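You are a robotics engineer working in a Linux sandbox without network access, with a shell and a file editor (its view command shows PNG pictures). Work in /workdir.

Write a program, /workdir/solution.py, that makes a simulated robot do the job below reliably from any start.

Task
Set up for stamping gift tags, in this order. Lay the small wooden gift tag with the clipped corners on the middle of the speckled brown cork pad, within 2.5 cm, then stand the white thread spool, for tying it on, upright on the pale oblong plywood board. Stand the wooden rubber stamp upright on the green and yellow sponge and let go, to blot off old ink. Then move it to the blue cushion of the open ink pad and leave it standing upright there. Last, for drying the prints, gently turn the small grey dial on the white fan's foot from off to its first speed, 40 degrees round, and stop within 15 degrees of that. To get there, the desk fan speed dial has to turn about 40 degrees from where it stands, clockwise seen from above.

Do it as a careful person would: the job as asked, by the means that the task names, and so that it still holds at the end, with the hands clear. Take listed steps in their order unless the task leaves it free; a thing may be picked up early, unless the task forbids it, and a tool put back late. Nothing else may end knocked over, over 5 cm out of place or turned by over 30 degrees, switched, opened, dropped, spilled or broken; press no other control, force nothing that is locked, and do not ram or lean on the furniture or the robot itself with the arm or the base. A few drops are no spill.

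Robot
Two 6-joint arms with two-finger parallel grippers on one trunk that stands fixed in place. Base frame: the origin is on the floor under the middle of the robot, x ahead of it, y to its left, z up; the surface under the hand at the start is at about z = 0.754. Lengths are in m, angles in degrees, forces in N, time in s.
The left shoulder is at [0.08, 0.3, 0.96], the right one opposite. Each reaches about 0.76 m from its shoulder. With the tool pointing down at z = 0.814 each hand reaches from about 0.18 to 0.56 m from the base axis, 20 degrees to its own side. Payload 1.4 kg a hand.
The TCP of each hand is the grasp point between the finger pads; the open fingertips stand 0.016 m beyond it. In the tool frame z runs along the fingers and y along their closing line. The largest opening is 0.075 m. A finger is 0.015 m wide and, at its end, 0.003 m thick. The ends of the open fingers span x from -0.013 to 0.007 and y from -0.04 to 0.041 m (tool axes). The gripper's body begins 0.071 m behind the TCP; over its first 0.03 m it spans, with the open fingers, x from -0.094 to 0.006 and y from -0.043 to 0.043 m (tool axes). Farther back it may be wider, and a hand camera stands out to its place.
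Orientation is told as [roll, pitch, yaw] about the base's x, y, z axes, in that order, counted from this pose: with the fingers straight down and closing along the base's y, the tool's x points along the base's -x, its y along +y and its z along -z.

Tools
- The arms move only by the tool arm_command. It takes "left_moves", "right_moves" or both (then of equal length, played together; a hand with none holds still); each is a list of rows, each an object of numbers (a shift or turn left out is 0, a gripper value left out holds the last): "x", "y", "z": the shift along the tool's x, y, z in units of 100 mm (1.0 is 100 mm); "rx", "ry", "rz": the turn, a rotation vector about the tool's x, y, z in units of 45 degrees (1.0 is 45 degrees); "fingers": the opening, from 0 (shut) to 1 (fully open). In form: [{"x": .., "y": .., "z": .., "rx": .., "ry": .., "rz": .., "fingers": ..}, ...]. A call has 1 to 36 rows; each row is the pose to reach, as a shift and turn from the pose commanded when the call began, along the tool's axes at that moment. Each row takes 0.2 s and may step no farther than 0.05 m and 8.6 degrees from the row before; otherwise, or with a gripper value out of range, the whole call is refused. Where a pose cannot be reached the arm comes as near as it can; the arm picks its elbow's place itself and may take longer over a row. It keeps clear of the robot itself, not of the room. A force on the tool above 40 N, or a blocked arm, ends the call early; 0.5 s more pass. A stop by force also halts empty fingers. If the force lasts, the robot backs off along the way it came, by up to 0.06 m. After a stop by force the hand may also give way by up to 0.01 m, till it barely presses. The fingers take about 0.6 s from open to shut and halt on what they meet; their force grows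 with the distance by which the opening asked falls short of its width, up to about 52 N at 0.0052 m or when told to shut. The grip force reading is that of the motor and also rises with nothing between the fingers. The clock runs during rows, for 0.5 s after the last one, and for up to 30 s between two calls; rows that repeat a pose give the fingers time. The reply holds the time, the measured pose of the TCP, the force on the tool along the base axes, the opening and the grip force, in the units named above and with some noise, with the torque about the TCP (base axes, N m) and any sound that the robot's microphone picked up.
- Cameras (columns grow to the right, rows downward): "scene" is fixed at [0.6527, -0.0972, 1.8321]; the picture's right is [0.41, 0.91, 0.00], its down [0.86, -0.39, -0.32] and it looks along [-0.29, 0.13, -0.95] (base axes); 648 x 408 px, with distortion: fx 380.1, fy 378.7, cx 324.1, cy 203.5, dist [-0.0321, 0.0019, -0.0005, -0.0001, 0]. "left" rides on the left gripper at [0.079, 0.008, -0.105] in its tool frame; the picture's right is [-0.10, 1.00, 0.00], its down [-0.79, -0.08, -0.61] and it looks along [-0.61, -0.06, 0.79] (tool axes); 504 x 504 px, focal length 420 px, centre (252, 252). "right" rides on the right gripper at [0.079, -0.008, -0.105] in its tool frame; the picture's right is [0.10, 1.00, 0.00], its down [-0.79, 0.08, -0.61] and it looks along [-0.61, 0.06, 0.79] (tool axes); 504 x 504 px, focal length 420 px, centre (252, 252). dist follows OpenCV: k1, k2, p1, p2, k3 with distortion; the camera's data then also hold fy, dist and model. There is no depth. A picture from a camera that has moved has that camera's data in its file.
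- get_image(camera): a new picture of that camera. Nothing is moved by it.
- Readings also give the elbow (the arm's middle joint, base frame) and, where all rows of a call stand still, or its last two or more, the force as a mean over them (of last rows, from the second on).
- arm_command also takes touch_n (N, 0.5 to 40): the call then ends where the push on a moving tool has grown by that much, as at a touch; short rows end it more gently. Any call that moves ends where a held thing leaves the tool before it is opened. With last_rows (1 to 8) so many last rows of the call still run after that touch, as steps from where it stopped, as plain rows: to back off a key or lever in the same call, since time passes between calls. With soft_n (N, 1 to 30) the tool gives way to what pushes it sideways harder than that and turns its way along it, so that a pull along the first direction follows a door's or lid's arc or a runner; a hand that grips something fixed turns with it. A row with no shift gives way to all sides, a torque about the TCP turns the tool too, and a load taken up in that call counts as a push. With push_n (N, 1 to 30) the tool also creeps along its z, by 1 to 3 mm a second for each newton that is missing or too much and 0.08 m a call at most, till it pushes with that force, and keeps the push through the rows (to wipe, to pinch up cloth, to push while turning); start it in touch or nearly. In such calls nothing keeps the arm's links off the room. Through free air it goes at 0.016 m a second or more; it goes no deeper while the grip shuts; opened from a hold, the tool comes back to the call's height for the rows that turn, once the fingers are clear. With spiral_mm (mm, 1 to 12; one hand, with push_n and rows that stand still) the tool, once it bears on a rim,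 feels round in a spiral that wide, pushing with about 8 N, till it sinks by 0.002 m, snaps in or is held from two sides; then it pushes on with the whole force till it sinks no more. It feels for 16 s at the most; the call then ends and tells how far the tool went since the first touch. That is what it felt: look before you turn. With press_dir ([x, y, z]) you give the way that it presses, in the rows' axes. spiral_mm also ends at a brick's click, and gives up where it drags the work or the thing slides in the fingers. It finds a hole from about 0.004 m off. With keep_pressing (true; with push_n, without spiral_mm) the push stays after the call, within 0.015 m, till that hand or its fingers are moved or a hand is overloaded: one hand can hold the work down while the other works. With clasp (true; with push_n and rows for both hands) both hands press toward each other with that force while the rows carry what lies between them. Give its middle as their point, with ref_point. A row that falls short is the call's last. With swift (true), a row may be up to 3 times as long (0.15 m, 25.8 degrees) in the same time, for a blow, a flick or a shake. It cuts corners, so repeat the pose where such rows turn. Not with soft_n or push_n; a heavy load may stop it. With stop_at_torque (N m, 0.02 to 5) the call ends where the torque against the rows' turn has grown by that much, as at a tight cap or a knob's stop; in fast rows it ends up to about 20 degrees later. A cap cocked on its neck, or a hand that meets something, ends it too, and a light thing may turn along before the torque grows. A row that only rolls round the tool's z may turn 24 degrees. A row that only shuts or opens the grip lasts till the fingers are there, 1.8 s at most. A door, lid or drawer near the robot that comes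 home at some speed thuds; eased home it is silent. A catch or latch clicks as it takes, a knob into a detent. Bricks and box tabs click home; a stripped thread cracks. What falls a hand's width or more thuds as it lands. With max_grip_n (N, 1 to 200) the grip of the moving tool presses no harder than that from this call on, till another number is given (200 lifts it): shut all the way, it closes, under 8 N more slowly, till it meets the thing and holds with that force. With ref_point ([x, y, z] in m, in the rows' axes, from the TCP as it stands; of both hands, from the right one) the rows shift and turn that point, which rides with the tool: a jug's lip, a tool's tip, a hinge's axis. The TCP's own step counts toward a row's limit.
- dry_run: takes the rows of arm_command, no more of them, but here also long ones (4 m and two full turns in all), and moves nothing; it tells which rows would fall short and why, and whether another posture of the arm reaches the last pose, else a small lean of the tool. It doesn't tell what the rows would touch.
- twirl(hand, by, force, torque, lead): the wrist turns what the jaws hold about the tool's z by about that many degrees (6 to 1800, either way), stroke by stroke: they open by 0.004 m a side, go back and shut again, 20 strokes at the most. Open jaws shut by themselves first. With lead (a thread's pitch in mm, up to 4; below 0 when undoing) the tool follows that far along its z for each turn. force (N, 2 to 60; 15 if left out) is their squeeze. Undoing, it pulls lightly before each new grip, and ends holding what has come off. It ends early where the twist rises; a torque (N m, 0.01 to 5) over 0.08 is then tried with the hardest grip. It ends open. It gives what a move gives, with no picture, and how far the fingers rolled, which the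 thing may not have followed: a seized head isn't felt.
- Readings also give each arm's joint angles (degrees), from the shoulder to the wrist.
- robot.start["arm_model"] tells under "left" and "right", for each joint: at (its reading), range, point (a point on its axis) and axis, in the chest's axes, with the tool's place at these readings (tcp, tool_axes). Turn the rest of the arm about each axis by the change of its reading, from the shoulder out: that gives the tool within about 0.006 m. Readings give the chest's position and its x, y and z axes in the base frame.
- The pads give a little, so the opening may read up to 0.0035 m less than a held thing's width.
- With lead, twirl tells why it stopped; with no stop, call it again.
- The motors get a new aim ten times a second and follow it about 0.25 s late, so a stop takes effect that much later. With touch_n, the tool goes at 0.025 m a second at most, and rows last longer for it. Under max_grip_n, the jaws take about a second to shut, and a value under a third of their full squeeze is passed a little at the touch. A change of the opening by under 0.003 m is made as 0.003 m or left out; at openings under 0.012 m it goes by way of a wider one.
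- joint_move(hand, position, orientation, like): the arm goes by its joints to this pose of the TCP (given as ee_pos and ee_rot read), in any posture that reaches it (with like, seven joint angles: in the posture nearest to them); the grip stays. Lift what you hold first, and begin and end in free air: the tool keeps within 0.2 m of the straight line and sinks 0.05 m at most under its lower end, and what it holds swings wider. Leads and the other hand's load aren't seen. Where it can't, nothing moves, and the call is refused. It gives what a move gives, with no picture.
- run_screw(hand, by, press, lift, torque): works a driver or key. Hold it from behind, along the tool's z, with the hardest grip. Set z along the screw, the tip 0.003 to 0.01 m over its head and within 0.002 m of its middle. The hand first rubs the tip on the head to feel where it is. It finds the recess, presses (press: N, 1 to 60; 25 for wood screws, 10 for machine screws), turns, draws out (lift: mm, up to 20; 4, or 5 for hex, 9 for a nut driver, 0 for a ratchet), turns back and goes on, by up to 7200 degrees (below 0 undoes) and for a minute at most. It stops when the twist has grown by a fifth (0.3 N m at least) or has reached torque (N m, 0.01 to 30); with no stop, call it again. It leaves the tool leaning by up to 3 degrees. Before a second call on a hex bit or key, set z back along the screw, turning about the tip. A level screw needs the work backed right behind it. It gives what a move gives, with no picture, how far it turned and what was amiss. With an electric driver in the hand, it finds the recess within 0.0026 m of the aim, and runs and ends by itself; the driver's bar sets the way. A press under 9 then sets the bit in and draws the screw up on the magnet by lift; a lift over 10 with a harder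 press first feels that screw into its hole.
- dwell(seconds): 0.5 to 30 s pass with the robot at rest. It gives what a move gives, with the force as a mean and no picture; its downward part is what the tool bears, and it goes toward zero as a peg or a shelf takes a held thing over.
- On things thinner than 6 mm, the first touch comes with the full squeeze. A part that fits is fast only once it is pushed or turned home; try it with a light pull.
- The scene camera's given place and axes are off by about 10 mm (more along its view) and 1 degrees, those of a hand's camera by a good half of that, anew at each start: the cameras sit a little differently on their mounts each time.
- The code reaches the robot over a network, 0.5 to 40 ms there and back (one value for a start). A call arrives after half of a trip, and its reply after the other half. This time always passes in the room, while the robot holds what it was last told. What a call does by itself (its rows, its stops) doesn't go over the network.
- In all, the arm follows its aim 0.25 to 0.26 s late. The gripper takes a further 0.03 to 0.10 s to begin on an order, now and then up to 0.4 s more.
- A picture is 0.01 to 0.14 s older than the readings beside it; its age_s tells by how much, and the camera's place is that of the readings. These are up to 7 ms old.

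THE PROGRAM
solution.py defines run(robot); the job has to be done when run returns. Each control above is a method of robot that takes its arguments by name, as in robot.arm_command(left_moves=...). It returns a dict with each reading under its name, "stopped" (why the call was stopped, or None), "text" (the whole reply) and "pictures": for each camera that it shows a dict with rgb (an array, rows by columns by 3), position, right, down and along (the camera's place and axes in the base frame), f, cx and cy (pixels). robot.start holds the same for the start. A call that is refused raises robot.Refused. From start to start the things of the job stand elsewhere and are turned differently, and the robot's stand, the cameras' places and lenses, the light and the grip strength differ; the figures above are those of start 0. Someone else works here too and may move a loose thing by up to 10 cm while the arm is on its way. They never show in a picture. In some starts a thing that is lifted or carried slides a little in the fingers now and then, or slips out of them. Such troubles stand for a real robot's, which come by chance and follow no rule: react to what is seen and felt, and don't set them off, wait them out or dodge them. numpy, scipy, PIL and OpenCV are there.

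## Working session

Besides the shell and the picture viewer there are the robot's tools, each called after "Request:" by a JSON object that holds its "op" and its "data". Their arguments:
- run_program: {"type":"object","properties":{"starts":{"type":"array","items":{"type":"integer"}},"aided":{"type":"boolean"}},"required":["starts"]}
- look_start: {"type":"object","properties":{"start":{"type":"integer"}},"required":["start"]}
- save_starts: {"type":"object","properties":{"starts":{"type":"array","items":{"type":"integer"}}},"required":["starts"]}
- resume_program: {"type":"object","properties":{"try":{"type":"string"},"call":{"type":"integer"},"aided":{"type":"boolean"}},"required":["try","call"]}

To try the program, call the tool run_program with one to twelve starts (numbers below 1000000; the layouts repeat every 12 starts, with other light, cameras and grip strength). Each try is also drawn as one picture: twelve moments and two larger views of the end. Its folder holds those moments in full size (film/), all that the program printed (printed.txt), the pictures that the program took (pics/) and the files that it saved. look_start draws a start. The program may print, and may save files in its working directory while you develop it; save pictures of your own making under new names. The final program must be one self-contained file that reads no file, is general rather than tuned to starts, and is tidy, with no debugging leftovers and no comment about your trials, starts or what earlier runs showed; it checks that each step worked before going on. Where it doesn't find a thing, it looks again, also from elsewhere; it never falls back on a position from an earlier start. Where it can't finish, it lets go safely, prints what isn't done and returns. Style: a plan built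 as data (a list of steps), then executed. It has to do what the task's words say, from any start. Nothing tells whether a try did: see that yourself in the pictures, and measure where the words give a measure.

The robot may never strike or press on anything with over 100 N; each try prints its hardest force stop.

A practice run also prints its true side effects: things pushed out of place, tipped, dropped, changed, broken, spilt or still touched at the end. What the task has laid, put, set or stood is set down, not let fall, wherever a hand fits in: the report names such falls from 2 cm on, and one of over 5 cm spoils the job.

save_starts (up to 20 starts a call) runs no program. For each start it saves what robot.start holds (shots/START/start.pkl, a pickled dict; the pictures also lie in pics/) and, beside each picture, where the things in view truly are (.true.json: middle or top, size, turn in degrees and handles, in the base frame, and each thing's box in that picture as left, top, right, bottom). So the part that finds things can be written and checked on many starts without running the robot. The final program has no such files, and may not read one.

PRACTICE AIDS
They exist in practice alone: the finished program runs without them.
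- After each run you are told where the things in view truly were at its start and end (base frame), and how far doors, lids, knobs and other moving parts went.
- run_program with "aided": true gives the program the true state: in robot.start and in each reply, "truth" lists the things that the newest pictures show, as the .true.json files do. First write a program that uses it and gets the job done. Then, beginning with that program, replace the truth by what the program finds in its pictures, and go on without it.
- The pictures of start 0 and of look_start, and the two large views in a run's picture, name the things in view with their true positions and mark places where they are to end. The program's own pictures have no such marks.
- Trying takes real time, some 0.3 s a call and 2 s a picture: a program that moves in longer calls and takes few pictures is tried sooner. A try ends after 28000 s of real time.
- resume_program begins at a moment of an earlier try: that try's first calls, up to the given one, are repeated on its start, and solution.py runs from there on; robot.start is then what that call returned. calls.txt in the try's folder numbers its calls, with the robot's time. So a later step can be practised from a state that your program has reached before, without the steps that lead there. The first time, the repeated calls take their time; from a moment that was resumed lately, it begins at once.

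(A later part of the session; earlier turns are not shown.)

View /workdir/v/m0.png

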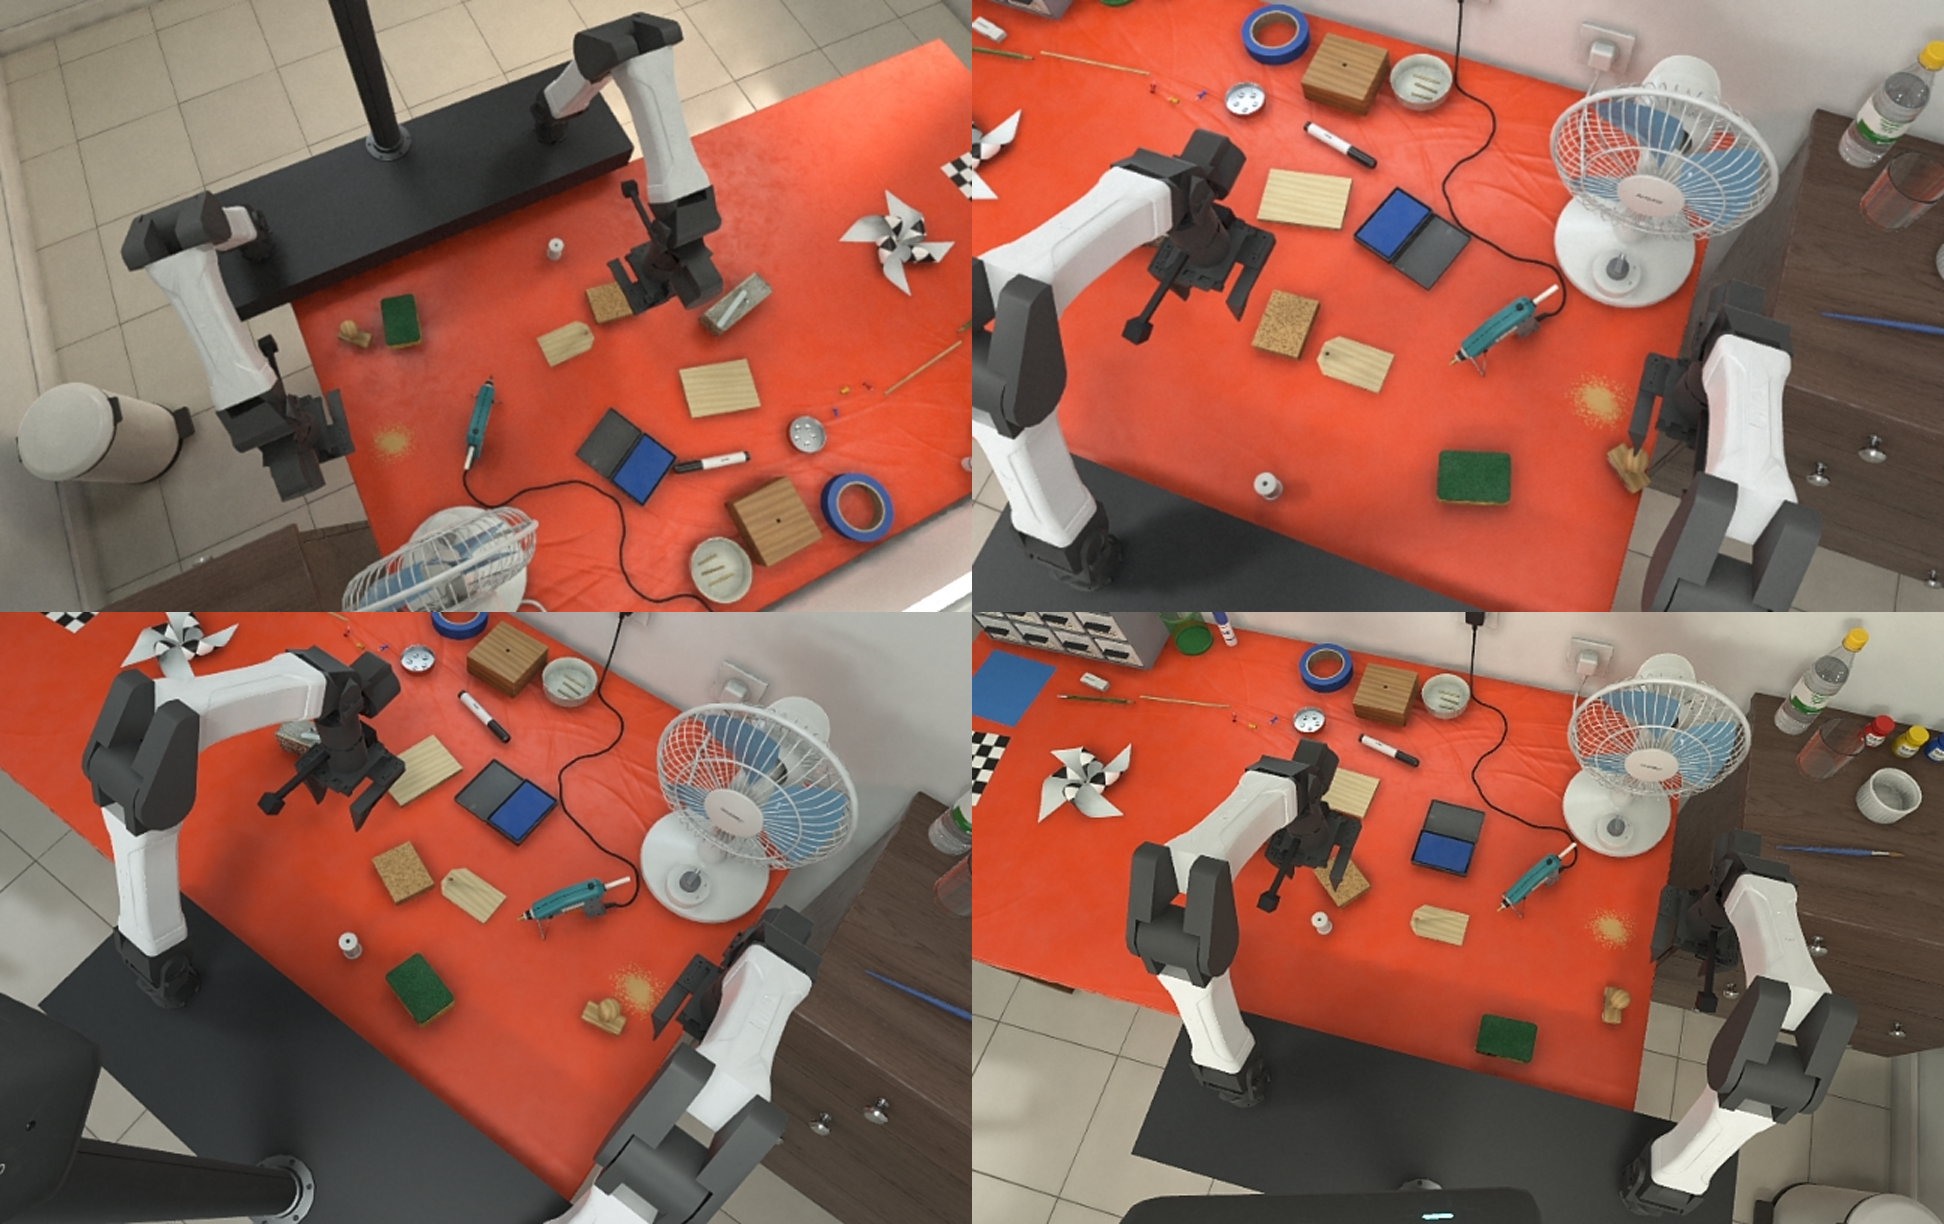

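View /workdir/v/m1.png

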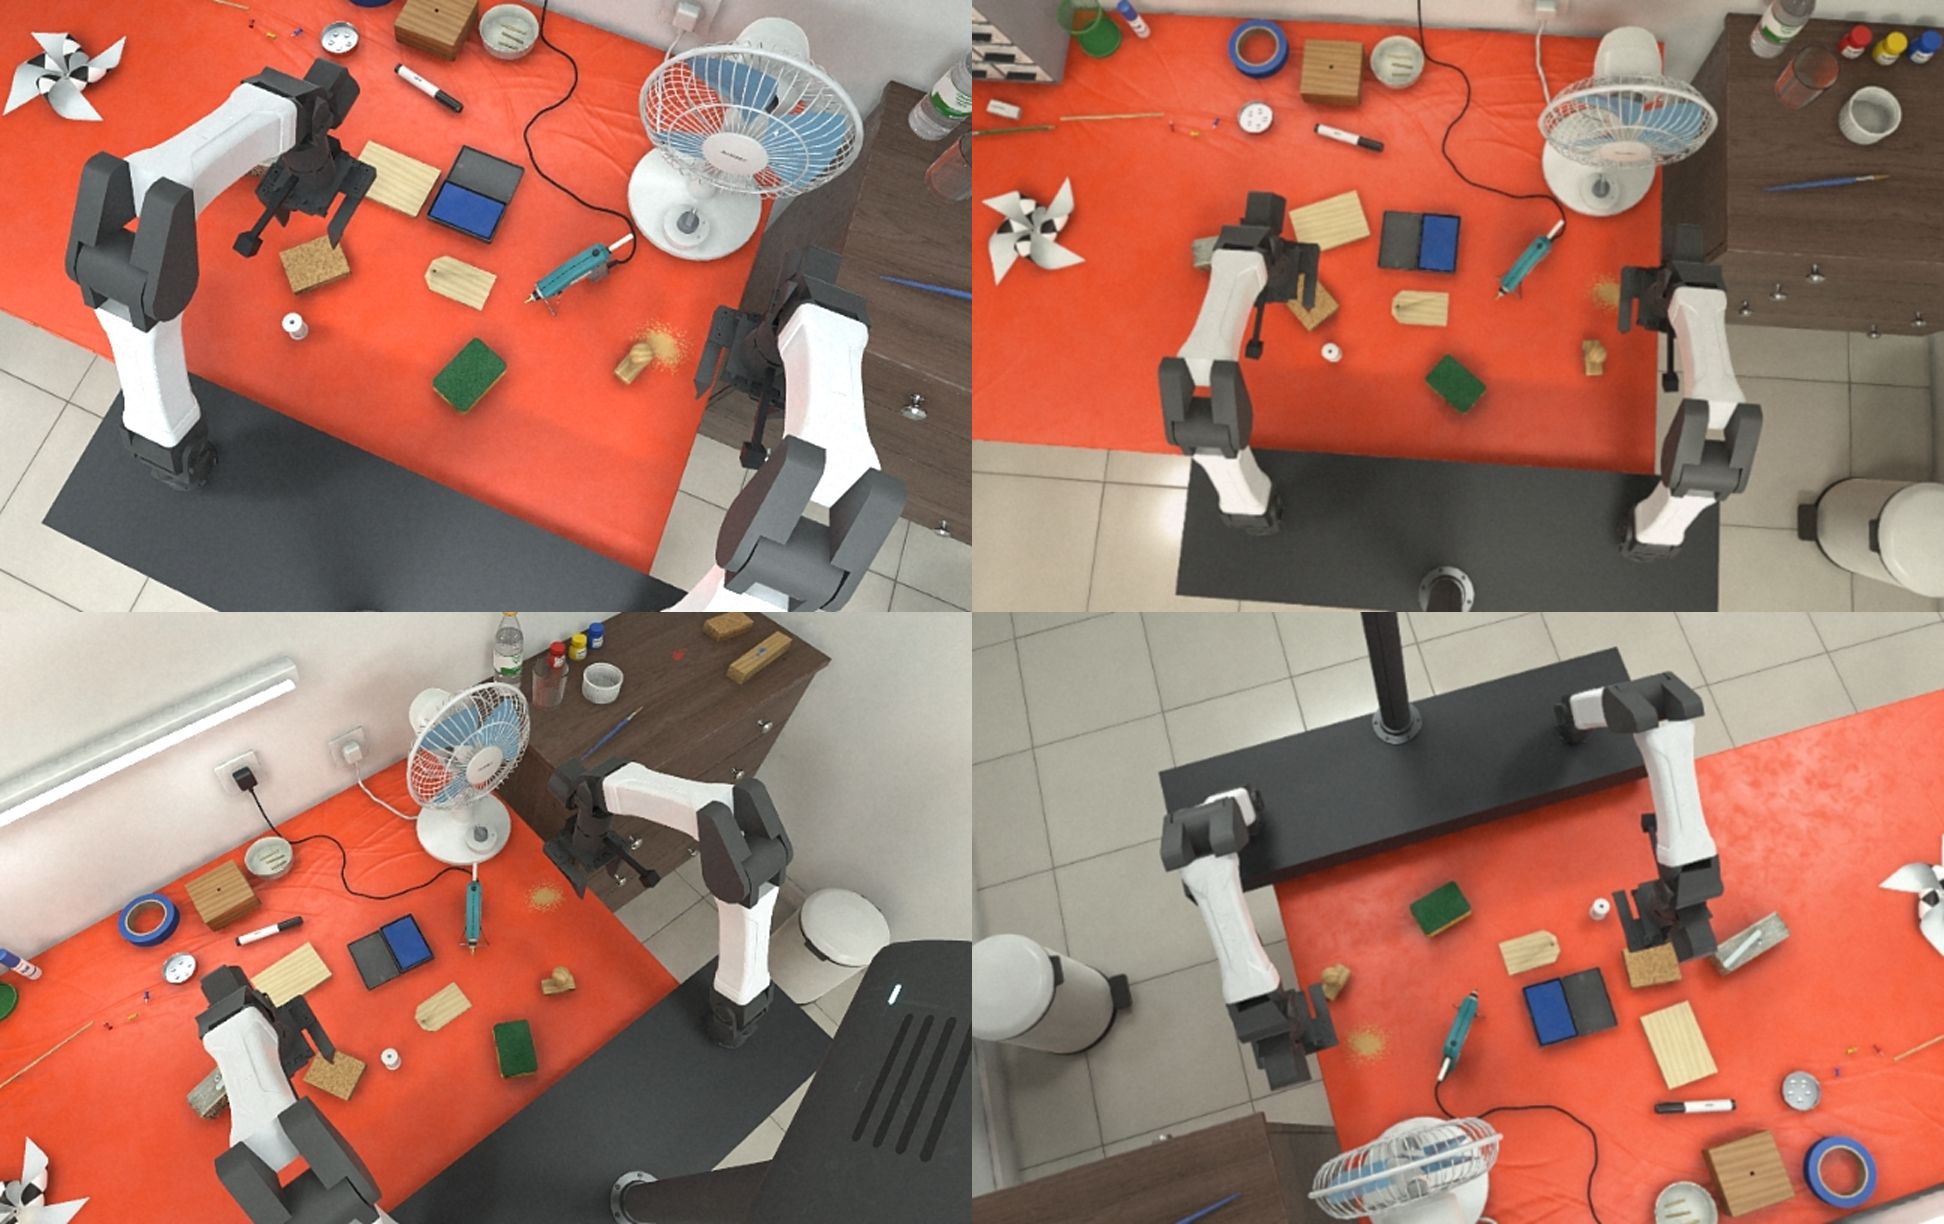

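View /workdir/v/m2.png

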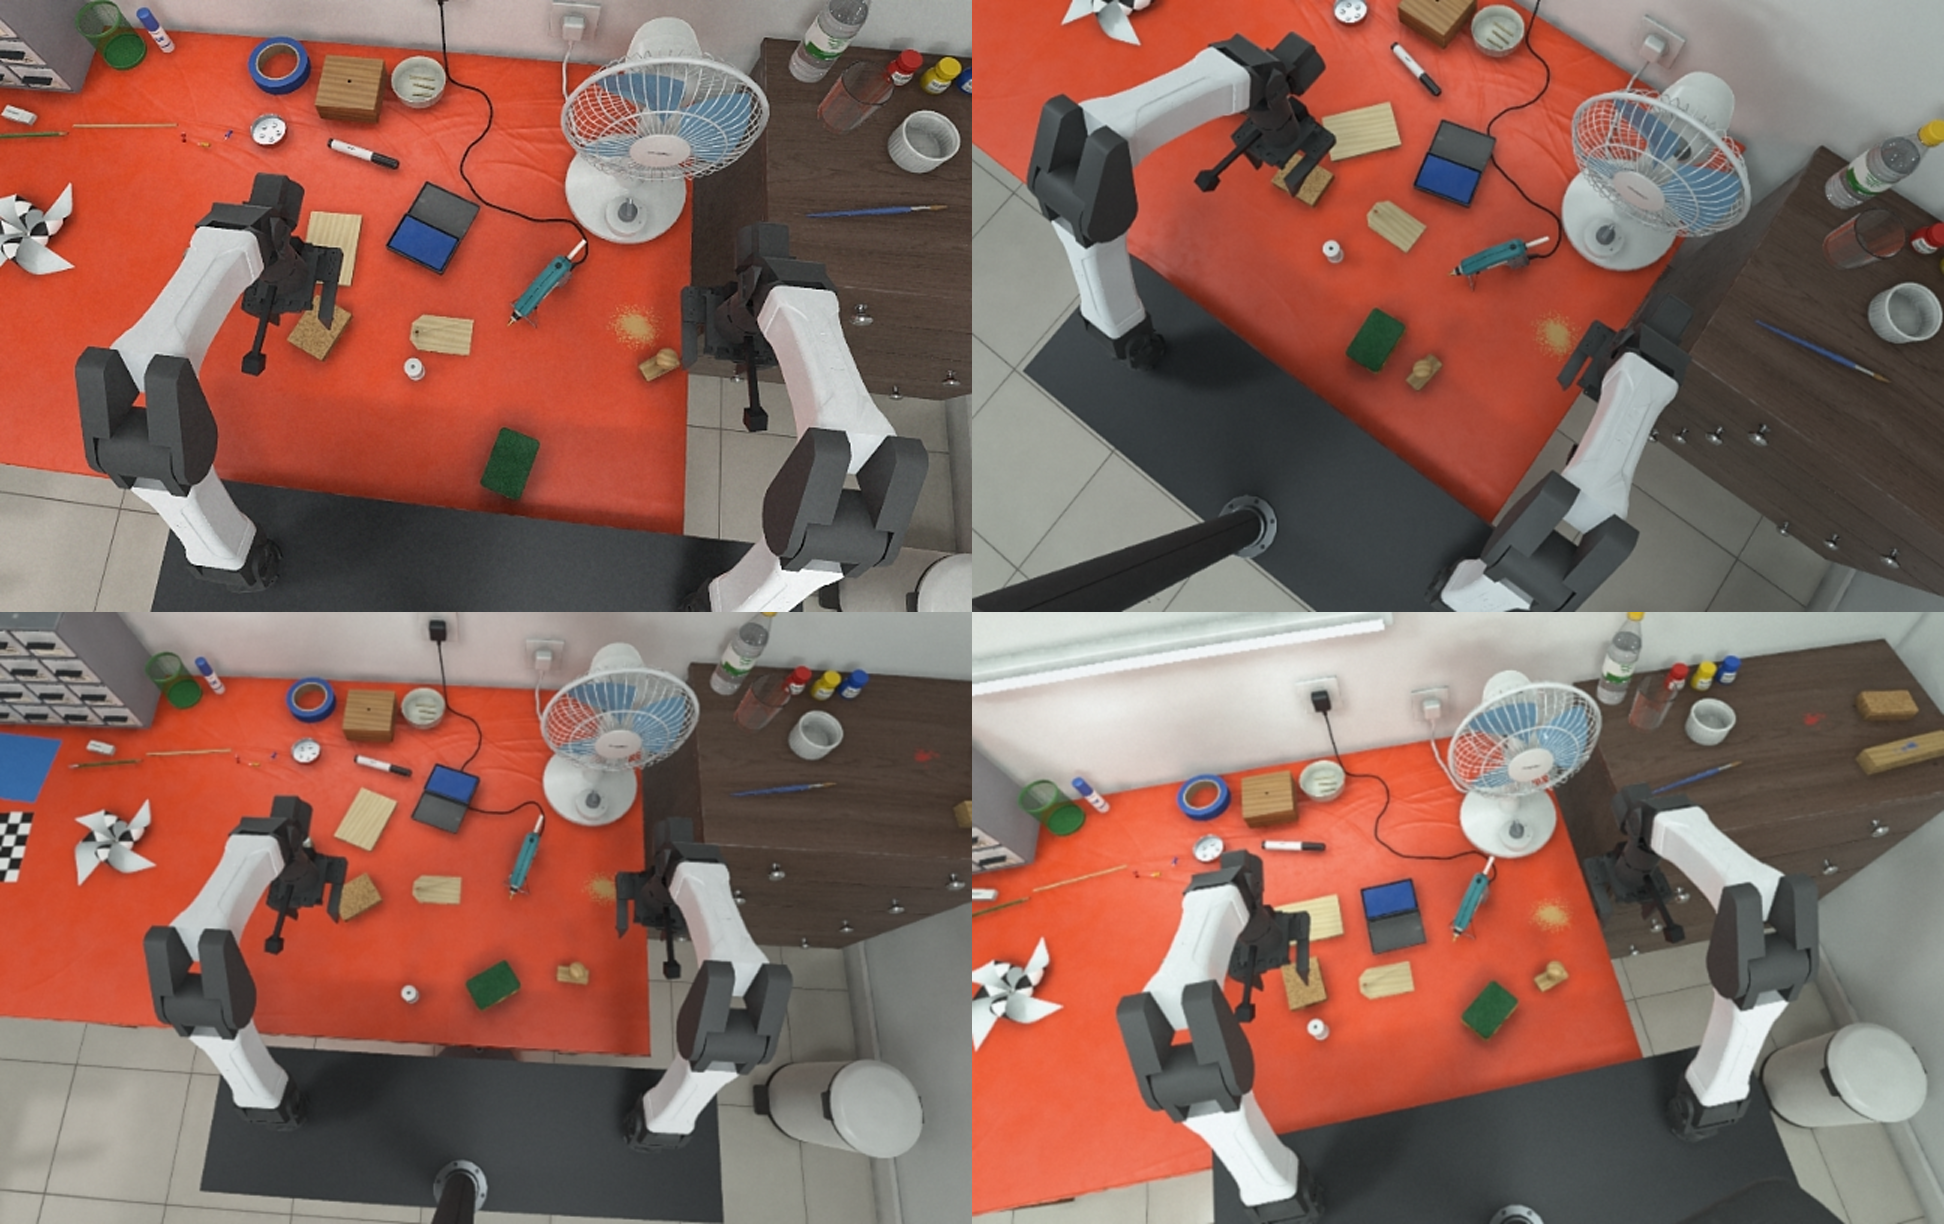

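```bash
cd /workdir; python3 -c "
import json,pickle,numpy as np
names=['plywood gift tag','cork pad','thread spool','plywood base board','rubber stamp','sponge','ink','ink pad','desk fan speed dial','desk fan','hot glue gun','rough wood block','marker pen']
for n in names:
    print(n)
    for s in range(20):
        T={}
        for c in ['scene','left','right']:
            for t in json.load(open(f'shots/{s}/pics/000_{c}.true.json'))['things']: T.setdefault(t['name'],t)
        t=T.get(n)
        if t is None: print('  ',s,None); continue
        if s>=12 and n not in ('plywood gift tag','desk fan speed dial'): continue
        print('  ',s,t.get('centre',t.get('top')),t.get('size'),t.get('yaw'),t.get('foot_top_z',t.get('top_z')),t.get('now',''))
for s in range(20):
    d=pickle.load(open(f'shots/{s}/start.pkl','rb'))
    p=d['pictures']['scene']
    print(s,p['position'],p['f'],p['rgb'].shape,p.get('dist'),d['left_ee_pos'],d['right_ee_pos'],d['chest position'], d['pictures']['left']['f'],d['pictures']['right']['f'])
"
```

```text
plywood gift tag
   0 [0.442, 0.158, 0.762] [0.1, 0.06, 0.004] -90.0 [0.76, 0.764] 
   1 [0.417, 0.131, 0.762] [0.1, 0.06, 0.004] -90.0 [0.76, 0.764] 
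   2 [0.454, 0.093, 0.762] [0.1, 0.06, 0.004] -90.0 [0.76, 0.764] 
   3 [0.411, 0.097, 0.762] [0.1, 0.06, 0.004] -90.0 [0.76, 0.764] 
   4 [0.454, 0.106, 0.762] [0.1, 0.06, 0.004] -90.0 [0.76, 0.764] 
   5 [0.431, 0.083, 0.762] [0.1, 0.06, 0.004] -90.0 [0.76, 0.764] 
   6 [0.406, 0.052, 0.762] [0.1, 0.06, 0.004] -90.0 [0.76, 0.764] 
   7 [0.408, 0.111, 0.762] [0.1, 0.06, 0.004] -90.0 [0.76, 0.764] 
   8 [0.431, 0.106, 0.762] [0.1, 0.06, 0.004] -90.0 [0.76, 0.764] 
   9 [0.476, 0.137, 0.762] [0.1, 0.06, 0.004] -90.0 [0.76, 0.764] 
   10 [0.507, 0.093, 0.762] [0.1, 0.06, 0.004] -90.0 [0.76, 0.764] 
   11 [0.409, 0.138, 0.762] [0.1, 0.06, 0.004] -90.0 [0.76, 0.764] 
   12 [0.442, 0.158, 0.762] [0.1, 0.06, 0.004] -90.0 [0.76, 0.764] 
   13 [0.417, 0.131, 0.762] [0.1, 0.06, 0.004] -90.0 [0.76, 0.764] 
   14 [0.454, 0.093, 0.762] [0.1, 0.06, 0.004] -90.0 [0.76, 0.764] 
   15 [0.411, 0.097, 0.762] [0.1, 0.06, 0.004] -90.0 [0.76, 0.764] 
   16 [0.454, 0.106, 0.762] [0.1, 0.06, 0.004] -90.0 [0.76, 0.764] 
   17 [0.431, 0.083, 0.762] [0.1, 0.06, 0.004] -90.0 [0.76, 0.764] 
   18 [0.406, 0.052, 0.762] [0.1, 0.06, 0.004] -90.0 [0.76, 0.764] 
   19 [0.408, 0.111, 0.762] [0.1, 0.06, 0.004] -90.0 [0.76, 0.764] 
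cork pad
   0 [0.407, 0.273, 0.769] [0.09, 0.07, 0.018] -99.0 [0.76, 0.778] 
   1 [0.436, 0.242, 0.769] [0.09, 0.07, 0.018] 4.0 [0.76, 0.778] 
   2 [0.413, 0.2, 0.769] [0.09, 0.07, 0.018] 67.0 [0.76, 0.778] 
   3 [0.45, 0.293, 0.769] [0.09, 0.07, 0.018] 51.0 [0.76, 0.778] 
   4 [0.391, 0.315, 0.769] [0.09, 0.07, 0.018] 136.0 [0.76, 0.778] 
   5 [0.43, 0.283, 0.769] [0.09, 0.07, 0.018] -136.0 [0.76, 0.778] 
   6 [0.417, 0.272, 0.769] [0.09, 0.07, 0.018] -149.0 [0.76, 0.778] 
   7 [0.495, 0.305, 0.769] [0.09, 0.07, 0.018] -97.0 [0.76, 0.778] 
   8 [0.418, 0.305, 0.769] [0.09, 0.07, 0.018] 157.0 [0.76, 0.778] 
   9 [0.446, 0.32, 0.769] [0.09, 0.07, 0.018] -85.0 [0.76, 0.778] 
   10 [0.478, 0.26, 0.769] [0.09, 0.07, 0.018] 125.0 [0.76, 0.778] 
   11 [0.432, 0.291, 0.769] [0.09, 0.07, 0.018] -173.0 [0.76, 0.778] 
thread spool
   0 [0.267, 0.217, 0.781] [0.028, 0.028, 0.043] -157.0 [0.76, 0.803] 
   1 [0.216, 0.165, 0.781] [0.028, 0.028, 0.043] 107.0 [0.76, 0.803] 
   2 [0.264, 0.178, 0.781] [0.028, 0.028, 0.043] 34.0 [0.76, 0.803] 
   3 [0.355, 0.298, 0.781] [0.028, 0.028, 0.043] -55.0 [0.76, 0.803] 
   4 [0.288, 0.291, 0.781] [0.028, 0.028, 0.043] -99.0 [0.76, 0.803] 
   5 [0.337, 0.231, 0.781] [0.028, 0.028, 0.043] 71.0 [0.76, 0.803] 
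   6 [0.375, 0.179, 0.781] [0.028, 0.028, 0.043] 91.0 [0.76, 0.803] 
   7 [0.375, 0.249, 0.781] [0.028, 0.028, 0.043] 153.0 [0.76, 0.803] 
   8 [0.365, 0.138, 0.781] [0.028, 0.028, 0.043] 77.0 [0.76, 0.803] 
   9 [0.369, 0.186, 0.781] [0.028, 0.028, 0.043] 32.0 [0.76, 0.803] 
   10 [0.28, 0.125, 0.781] [0.028, 0.028, 0.043] 34.0 [0.76, 0.803] 
   11 [0.335, 0.27, 0.781] [0.028, 0.028, 0.043] -138.0 [0.76, 0.803] 
plywood base board
   0 [0.637, 0.373, 0.764] [0.13, 0.09, 0.009] 75.0 [0.76, 0.769] 
   1 [0.638, 0.303, 0.764] [0.13, 0.09, 0.009] 102.0 [0.76, 0.769] 
   2 [0.584, 0.312, 0.764] [0.13, 0.09, 0.009] -16.0 [0.76, 0.769] 
   3 [0.636, 0.356, 0.764] [0.13, 0.09, 0.009] 86.0 [0.76, 0.769] 
   4 [0.57, 0.273, 0.764] [0.13, 0.09, 0.009] -92.0 [0.76, 0.769] 
   5 [0.578, 0.261, 0.764] [0.13, 0.09, 0.009] 112.0 [0.76, 0.769] 
   6 [0.63, 0.251, 0.764] [0.13, 0.09, 0.009] 92.0 [0.76, 0.769] 
   7 [0.64, 0.301, 0.764] [0.13, 0.09, 0.009] 2.0 [0.76, 0.769] 
   8 [0.561, 0.315, 0.764] [0.13, 0.09, 0.009] -179.0 [0.76, 0.769] 
   9 [0.584, 0.295, 0.764] [0.13, 0.09, 0.009] 141.0 [0.76, 0.769] 
   10 [0.662, 0.262, 0.764] [0.13, 0.09, 0.009] 160.0 [0.76, 0.769] 
   11 [0.564, 0.273, 0.764] [0.13, 0.09, 0.009] 92.0 [0.76, 0.769] 
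rubber stamp
   0 [0.269, -0.205, 0.799] [0.062, 0.032, 0.078] -136.0 [0.76, 0.838] 
   1 [0.4, -0.272, 0.799] [0.062, 0.032, 0.078] -131.0 [0.76, 0.838] 
   2 [0.409, -0.193, 0.799] [0.062, 0.032, 0.078] 100.0 [0.76, 0.838] 
   3 [0.338, -0.234, 0.799] [0.062, 0.032, 0.078] -175.0 [0.76, 0.838] 
   4 [0.436, -0.181, 0.799] [0.062, 0.032, 0.078] -20.0 [0.76, 0.838] 
   5 [0.36, -0.231, 0.799] [0.062, 0.032, 0.078] -174.0 [0.76, 0.838] 
   6 [0.31, -0.153, 0.799] [0.062, 0.032, 0.078] 66.0 [0.76, 0.838] 
   7 [0.362, -0.235, 0.799] [0.062, 0.032, 0.078] -49.0 [0.76, 0.838] 
   8 [0.417, -0.249, 0.799] [0.062, 0.032, 0.078] -57.0 [0.76, 0.838] 
   9 [0.294, -0.066, 0.799] [0.062, 0.032, 0.078] 173.0 [0.76, 0.838] 
   10 [0.338, -0.194, 0.799] [0.062, 0.032, 0.078] 85.0 [0.76, 0.838] 
   11 [0.349, -0.172, 0.799] [0.062, 0.032, 0.078] 108.0 [0.76, 0.838] 
sponge
   0 [0.279, -0.114, 0.776] None None 0.792 
   1 [0.318, -0.083, 0.776] None None 0.792 
   2 [0.276, 0.05, 0.776] None None 0.792 
   3 [0.236, -0.067, 0.776] None None 0.792 
   4 [0.322, 0.03, 0.776] None None 0.792 
   5 [0.296, 0.009, 0.776] None None 0.792 
   6 [0.26, -0.01, 0.776] None None 0.792 
   7 [0.29, -0.021, 0.776] None None 0.792 
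   8 [0.237, -0.028, 0.776] None None 0.792 
   9 [0.289, 0.031, 0.776] None None 0.792 
   10 [0.307, -0.036, 0.776] None None 0.792 
   11 [0.309, -0.043, 0.776] None None 0.792 
ink
   0 [0.705, 0.174, 0.774] [0.096, 0.058] 117.0 None 
   1 [0.64, 0.158, 0.774] [0.096, 0.058] 163.0 None 
   2 [0.625, 0.116, 0.774] [0.096, 0.058] -3.0 None 
   3 [0.55, 0.124, 0.774] [0.096, 0.058] -91.0 None 
   4 [0.564, 0.14, 0.774] [0.096, 0.058] -90.0 None 
   5 [0.552, 0.057, 0.774] [0.096, 0.058] -2.0 None 
   6 [0.558, 0.031, 0.774] [0.096, 0.058] -8.0 None 
   7 [0.522, 0.108, 0.774] [0.096, 0.058] -1.0 None 
   8 [0.585, 0.157, 0.774] [0.096, 0.058] -111.0 None 
   9 [0.599, 0.108, 0.775] [0.096, 0.058] -75.0 None 
   10 [0.754, 0.079, 0.778] [0.096, 0.058] 71.0 None 
   11 [0.576, 0.105, 0.774] [0.096, 0.058] 92.0 None 
ink pad
   0 [0.673, 0.158, 0.768] [0.11, 0.144, 0.016] 117.0 [0.76, 0.776] 
   1 [0.63, 0.123, 0.768] [0.11, 0.144, 0.016] 163.0 [0.76, 0.776] 
   2 [0.627, 0.152, 0.768] [0.11, 0.144, 0.016] -3.0 [0.76, 0.776] 
   3 [0.586, 0.123, 0.768] [0.11, 0.144, 0.016] -91.0 [0.76, 0.776] 
   4 [0.6, 0.14, 0.768] [0.11, 0.144, 0.016] -90.0 [0.76, 0.776] 
   5 [0.553, 0.093, 0.768] [0.11, 0.144, 0.016] -2.0 [0.76, 0.776] 
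   6 [0.563, 0.067, 0.768] [0.11, 0.144, 0.016] -8.0 [0.76, 0.776] 
   7 [0.523, 0.144, 0.768] [0.11, 0.144, 0.016] -1.0 [0.76, 0.776] 
   8 [0.619, 0.144, 0.768] [0.11, 0.144, 0.016] -111.0 [0.76, 0.776] 
   9 [0.634, 0.117, 0.771] [0.11, 0.144, 0.016] -75.0 [0.76, 0.782] 
   10 [0.72, 0.09, 0.772] [0.11, 0.144, 0.016] 71.0 [0.76, 0.784] 
   11 [0.54, 0.104, 0.768] [0.11, 0.144, 0.016] 92.0 [0.76, 0.776] 
desk fan speed dial
   0 [0.665, -0.18, 0.807] None None None 0.0
   1 [0.665, -0.18, 0.807] None None None 0.0
   2 [0.665, -0.18, 0.807] None None None 0.0
   3 [0.665, -0.18, 0.807] None None None 0.0
   4 [0.665, -0.18, 0.807] None None None 0.0
   5 [0.665, -0.23, 0.807] None None None 0.0
   6 [0.665, -0.23, 0.807] None None None 0.0
   7 [0.665, -0.18, 0.807] None None None 0.0
   8 [0.665, -0.18, 0.807] None None None 0.0
   9 [0.665, -0.18, 0.807] None None None 0.0
   10 [0.715, -0.23, 0.807] None None None 0.0
   11 [0.665, -0.18, 0.807] None None None 0.0
   12 [0.665, -0.18, 0.807] None None None 0.0
   13 [0.665, -0.18, 0.807] None None None 0.0
   14 [0.665, -0.18, 0.807] None None None 0.0
   15 [0.665, -0.18, 0.807] None None None 0.0
   16 [0.665, -0.18, 0.807] None None None 0.0
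   17 [0.665, -0.23, 0.807] None None None 0.0
   18 [0.665, -0.23, 0.807] None None None 0.0
   19 [0.665, -0.18, 0.807] None None None 0.0
desk fan
   0 [0.735, -0.18, 0.959] [0.268, 0.22, 0.399] -90.0 [0.76, 1.159] 
   1 [0.735, -0.18, 0.959] [0.268, 0.22, 0.399] -90.0 [0.76, 1.159] 
   2 [0.735, -0.18, 0.959] [0.268, 0.22, 0.399] -90.0 [0.76, 1.159] 
   3 [0.735, -0.18, 0.959] [0.268, 0.22, 0.399] -90.0 [0.76, 1.159] 
   4 [0.735, -0.18, 0.959] [0.268, 0.22, 0.399] -90.0 [0.76, 1.159] 
   5 [0.735, -0.23, 0.959] [0.268, 0.22, 0.399] -90.0 [0.76, 1.159] 
   6 [0.735, -0.23, 0.959] [0.268, 0.22, 0.399] -90.0 [0.76, 1.159] 
   7 [0.735, -0.18, 0.959] [0.268, 0.22, 0.399] -90.0 [0.76, 1.159] 
   8 [0.735, -0.18, 0.959] [0.268, 0.22, 0.399] -90.0 [0.76, 1.159] 
   9 [0.735, -0.18, 0.959] [0.268, 0.22, 0.399] -90.0 [0.76, 1.159] 
   10 [0.785, -0.23, 0.959] [0.268, 0.22, 0.399] -90.0 [0.76, 1.159] 
   11 [0.735, -0.18, 0.959] [0.268, 0.22, 0.399] -90.0 [0.76, 1.159] 
hot glue gun
   0 [0.515, -0.054, 0.81] [0.173, 0.066, 0.102] 142.0 [0.758, 0.861] 
   1 [0.515, -0.054, 0.81] [0.173, 0.066, 0.102] 142.0 [0.758, 0.861] 
   2 [0.515, -0.054, 0.81] [0.173, 0.066, 0.102] 142.0 [0.758, 0.861] 
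   3 [0.515, -0.054, 0.81] [0.173, 0.066, 0.102] 142.0 [0.758, 0.861] 
   4 [0.515, -0.054, 0.81] [0.173, 0.066, 0.102] 142.0 [0.758, 0.861] 
   5 [0.515, -0.104, 0.81] [0.173, 0.066, 0.102] 142.0 [0.758, 0.861] 
   6 [0.515, -0.104, 0.81] [0.173, 0.066, 0.102] 142.0 [0.758, 0.861] 
   7 [0.515, -0.054, 0.81] [0.173, 0.066, 0.102] 142.0 [0.758, 0.861] 
   8 [0.515, -0.054, 0.81] [0.173, 0.066, 0.102] 142.0 [0.758, 0.861] 
   9 [0.515, -0.054, 0.81] [0.173, 0.066, 0.102] 142.0 [0.758, 0.861] 
   10 [0.563, -0.089, 0.81] [0.173, 0.066, 0.102] 162.0 [0.758, 0.861] 
   11 [0.515, -0.054, 0.81] [0.173, 0.066, 0.102] 142.0 [0.758, 0.861] 
rough wood block
   0 [0.512, 0.478, 0.782] [0.136, 0.048, 0.045] -77.0 [0.76, 0.805] 
   1 [0.512, 0.478, 0.782] [0.136, 0.048, 0.045] -77.0 [0.76, 0.805] 
   2 [0.512, 0.478, 0.782] [0.136, 0.048, 0.045] -77.0 [0.76, 0.805] 
   3 [0.512, 0.478, 0.782] [0.136, 0.048, 0.045] -77.0 [0.76, 0.805] 
   4 [0.512, 0.478, 0.782] [0.136, 0.048, 0.045] -77.0 [0.76, 0.805] 
   5 [0.512, 0.428, 0.782] [0.136, 0.048, 0.045] -77.0 [0.76, 0.805] 
   6 [0.512, 0.428, 0.782] [0.136, 0.048, 0.045] -77.0 [0.76, 0.805] 
   7 [0.512, 0.478, 0.782] [0.136, 0.048, 0.045] -77.0 [0.76, 0.805] 
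   8 [0.512, 0.478, 0.782] [0.136, 0.048, 0.045] -77.0 [0.76, 0.805] 
   9 [0.512, 0.478, 0.782] [0.136, 0.048, 0.045] -77.0 [0.76, 0.805] 
   10 [0.562, 0.428, 0.782] [0.136, 0.048, 0.045] -77.0 [0.76, 0.805] 
   11 [0.512, 0.478, 0.782] [0.136, 0.048, 0.045] -77.0 [0.76, 0.805] 
marker pen
   0 [0.745, 0.29, 0.769] [0.135, 0.02, 0.018] -104.0 [0.76, 0.778] 
   1 [0.745, 0.29, 0.769] [0.135, 0.02, 0.018] -104.0 [0.76, 0.778] 
   2 [0.745, 0.29, 0.769] [0.135, 0.02, 0.018] -104.0 [0.76, 0.778] 
   3 [0.745, 0.29, 0.769] [0.135, 0.02, 0.018] -104.0 [0.76, 0.778] 
   4 [0.745, 0.29, 0.769] [0.135, 0.02, 0.018] -104.0 [0.76, 0.778] 
   5 None
   6 None
   7 [0.745, 0.29, 0.769] [0.135, 0.02, 0.018] -104.0 [0.76, 0.778] 
   8 [0.745, 0.29, 0.769] [0.135, 0.02, 0.018] -104.0 [0.76, 0.778] 
   9 [0.745, 0.29, 0.769] [0.135, 0.02, 0.018] -104.0 [0.76, 0.778] 
   10 [0.795, 0.24, 0.769] [0.135, 0.02, 0.018] -104.0 [0.76, 0.778] 
   11 [0.745, 0.29, 0.769] [0.135, 0.02, 0.018] -104.0 [0.76, 0.778] 
   17 None
   18 None
0 [ 0.6527 -0.0972  1.8321] 380.1 (408, 648, 3) [-0.0321  0.0019 -0.0005 -0.0001  0.    ] [0.3939, 0.3005, 0.8903] [0.3981, -0.3011, 0.8846] [0.0001, -0.0, 0.9599] 419.6 419.6
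1 [ 0.1057 -0.1175  1.8302] 528.7 (408, 648, 3) [-0.0321  0.0019 -0.0005 -0.0001  0.    ] [0.3934, 0.3028, 0.8905] [0.3977, -0.3001, 0.8839] [-0.0001, 0.0001, 0.9598] 419.6 419.6
2 [ 0.0933 -0.205   1.7695] 451.9 (408, 648, 3) [-0.0321  0.0019 -0.0005 -0.0001  0.    ] [0.3971, 0.2986, 0.8856] [0.3978, -0.3026, 0.8846] [0.0001, 0.0001, 0.9601] 419.6 419.6
3 [ 0.0694 -0.0316  1.7997] 398.2 (408, 648, 3) [-0.0321  0.0019 -0.0005 -0.0001  0.    ] [0.3947, 0.3027, 0.8889] [0.3977, -0.3004, 0.8847] [0.0001, -0.0001, 0.96] 419.6 419.6
4 [ 0.1038 -0.0693  1.7931] 484.4 (408, 648, 3) [-0.0321  0.0019 -0.0005 -0.0001  0.    ] [0.3977, 0.3014, 0.8852] [0.3971, -0.3, 0.8844] [0.0, -0.0001, 0.9601] 419.6 419.6
5 [ 0.1822 -0.0098  2.1719] 528.7 (408, 648, 3) [-0.0321  0.0019 -0.0005 -0.0001  0.    ] [0.3971, 0.3001, 0.8847] [0.3937, -0.3026, 0.8848] [-0.0001, -0.0001, 0.96] 419.6 419.6
6 [0.0807 0.1779 1.7721] 372.6 (408, 648, 3) [-0.0321  0.0019 -0.0005 -0.0001  0.    ] [0.3979, 0.3004, 0.8935] [0.3965, -0.3031, 0.8844] [0.0, 0.0, 0.9599] 419.6 419.6
7 [ 0.6767 -0.0915  2.1425] 528.7 (408, 648, 3) [-0.0321  0.0019 -0.0005 -0.0001  0.    ] [0.3982, 0.3, 0.8849] [0.3993, -0.301, 0.8843] [-0.0002, 0.0001, 0.9601] 419.6 419.6
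8 [ 0.1788 -0.0252  1.7786] 421.5 (408, 648, 3) [-0.0321  0.0019 -0.0005 -0.0001  0.    ] [0.3974, 0.2982, 0.8851] [0.3971, -0.2995, 0.8845] [0.0002, 0.0001, 0.96] 419.6 419.6
9 [ 0.2334 -0.1734  1.7992] 408.7 (408, 648, 3) [-0.0321  0.0019 -0.0005 -0.0001  0.    ] [0.3982, 0.3037, 0.8857] [0.3974, -0.3005, 0.8845] [0.0, -0.0, 0.9599] 419.6 419.6
10 [ 0.1403 -0.0273  1.7977] 348.6 (408, 648, 3) [-0.0321  0.0019 -0.0005 -0.0001  0.    ] [0.3983, 0.2997, 0.8848] [0.3976, -0.3028, 0.8843] [0.0002, -0.0001, 0.9601] 419.6 419.6
11 [0.0795 0.0504 1.7564] 351.4 (408, 648, 3) [-0.0321  0.0019 -0.0005 -0.0001  0.    ] [0.3994, 0.2992, 0.8851] [0.398, -0.3029, 0.8844] [0.0001, -0.0, 0.9602] 419.6 419.6
12 [ 0.6507 -0.0929  1.8335] 379.5 (408, 648, 3) [-0.0321  0.0019 -0.0005 -0.0001  0.    ] [0.3933, 0.3001, 0.8895] [0.3978, -0.3013, 0.8846] [-0.0001, -0.0001, 0.9601] 419.6 419.6
13 [0.0632 0.0478 1.8314] 460.3 (408, 648, 3) [-0.0321  0.0019 -0.0005 -0.0001  0.    ] [0.3941, 0.3007, 0.8919] [0.3978, -0.3001, 0.8839] [-0.0001, 0.0001, 0.9601] 419.6 419.6
14 [ 0.6528 -0.0286  1.7843] 374.8 (408, 648, 3) [-0.0321  0.0019 -0.0005 -0.0001  0.    ] [0.3976, 0.3006, 0.8855] [0.3977, -0.2999, 0.8844] [-0.0001, -0.0, 0.96] 419.6 419.6
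15 [ 0.3697 -0.2623  1.8017] 407.4 (408, 648, 3) [-0.0321  0.0019 -0.0005 -0.0001  0.    ] [0.3951, 0.3003, 0.8889] [0.3975, -0.2997, 0.8845] [-0.0001, 0.0, 0.96] 419.6 419.6
16 [ 0.1991 -0.071   1.8152] 488.3 (408, 648, 3) [-0.0321  0.0019 -0.0005 -0.0001  0.    ] [0.3977, 0.3002, 0.8855] [0.3974, -0.3027, 0.8848] [0.0002, -0.0, 0.96] 419.6 419.6
17 [0.0419 0.1222 1.7656] 341.0 (408, 648, 3) [-0.0321  0.0019 -0.0005 -0.0001  0.    ] [0.3973, 0.3002, 0.8846] [0.3938, -0.3001, 0.8844] [0.0, 0.0002, 0.96] 419.6 419.6
18 [-0.0925  0.0186  2.0986] 528.7 (408, 648, 3) [-0.0321  0.0019 -0.0005 -0.0001  0.    ] [0.3981, 0.2984, 0.8926] [0.3965, -0.301, 0.8846] [-0.0001, -0.0001, 0.96] 419.6 419.6
19 [ 0.6619 -0.298   2.1051] 528.7 (408, 648, 3) [-0.0321  0.0019 -0.0005 -0.0001  0.    ] [0.3987, 0.2997, 0.884] [0.3993, -0.2991, 0.8842] [-0.0001, -0.0001, 0.9601] 419.6 419.6
```

```bash
cd /workdir; python3 -c "
import cv2,numpy as np
ims=[cv2.imread(f'shots/{i}/pics/000_left.png') for i in (0,1,2,7)]+[cv2.imread(f'shots/{i}/pics/000_right.png') for i in (1,2,4,8)]
cv2.imwrite('v/h.png',cv2.resize(np.vstack([np.hstack(ims[:4]),np.hstack(ims[4:])]),None,fx=0.9,fy=0.9,interpolation=cv2.INTER_AREA))
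"; cat shots/1/pics/000_left.true.json | head -c 600
```

```text
{"time_s": 0.0, "things": [{"name": "plywood gift tag", "centre": [0.417, 0.131, 0.762], "size": [0.1, 0.06, 0.004], "yaw": -90.0, "tilt": 0, "foot_top_z": [0.76, 0.764], "box": [0, 117, 66, 217]}, {"name": "cork pad", "centre": [0.436, 0.242, 0.769], "size": [0.09, 0.07, 0.018], "yaw": 4.0, "tilt": 0, "foot_top_z": [0.76, 0.778], "box": [71, 95, 237, 253]}, {"name": "thread spool", "centre": [0.216, 0.165, 0.781], "size": [0.028, 0.028, 0.043], "yaw": 107.0, "tilt": 0, "foot_top_z": [0.76, 0.803]}, {"name": "plywood base board", "centre": [0.638, 0.303, 0.764], "size": [0.13, 0.09, 0.009], "y
```

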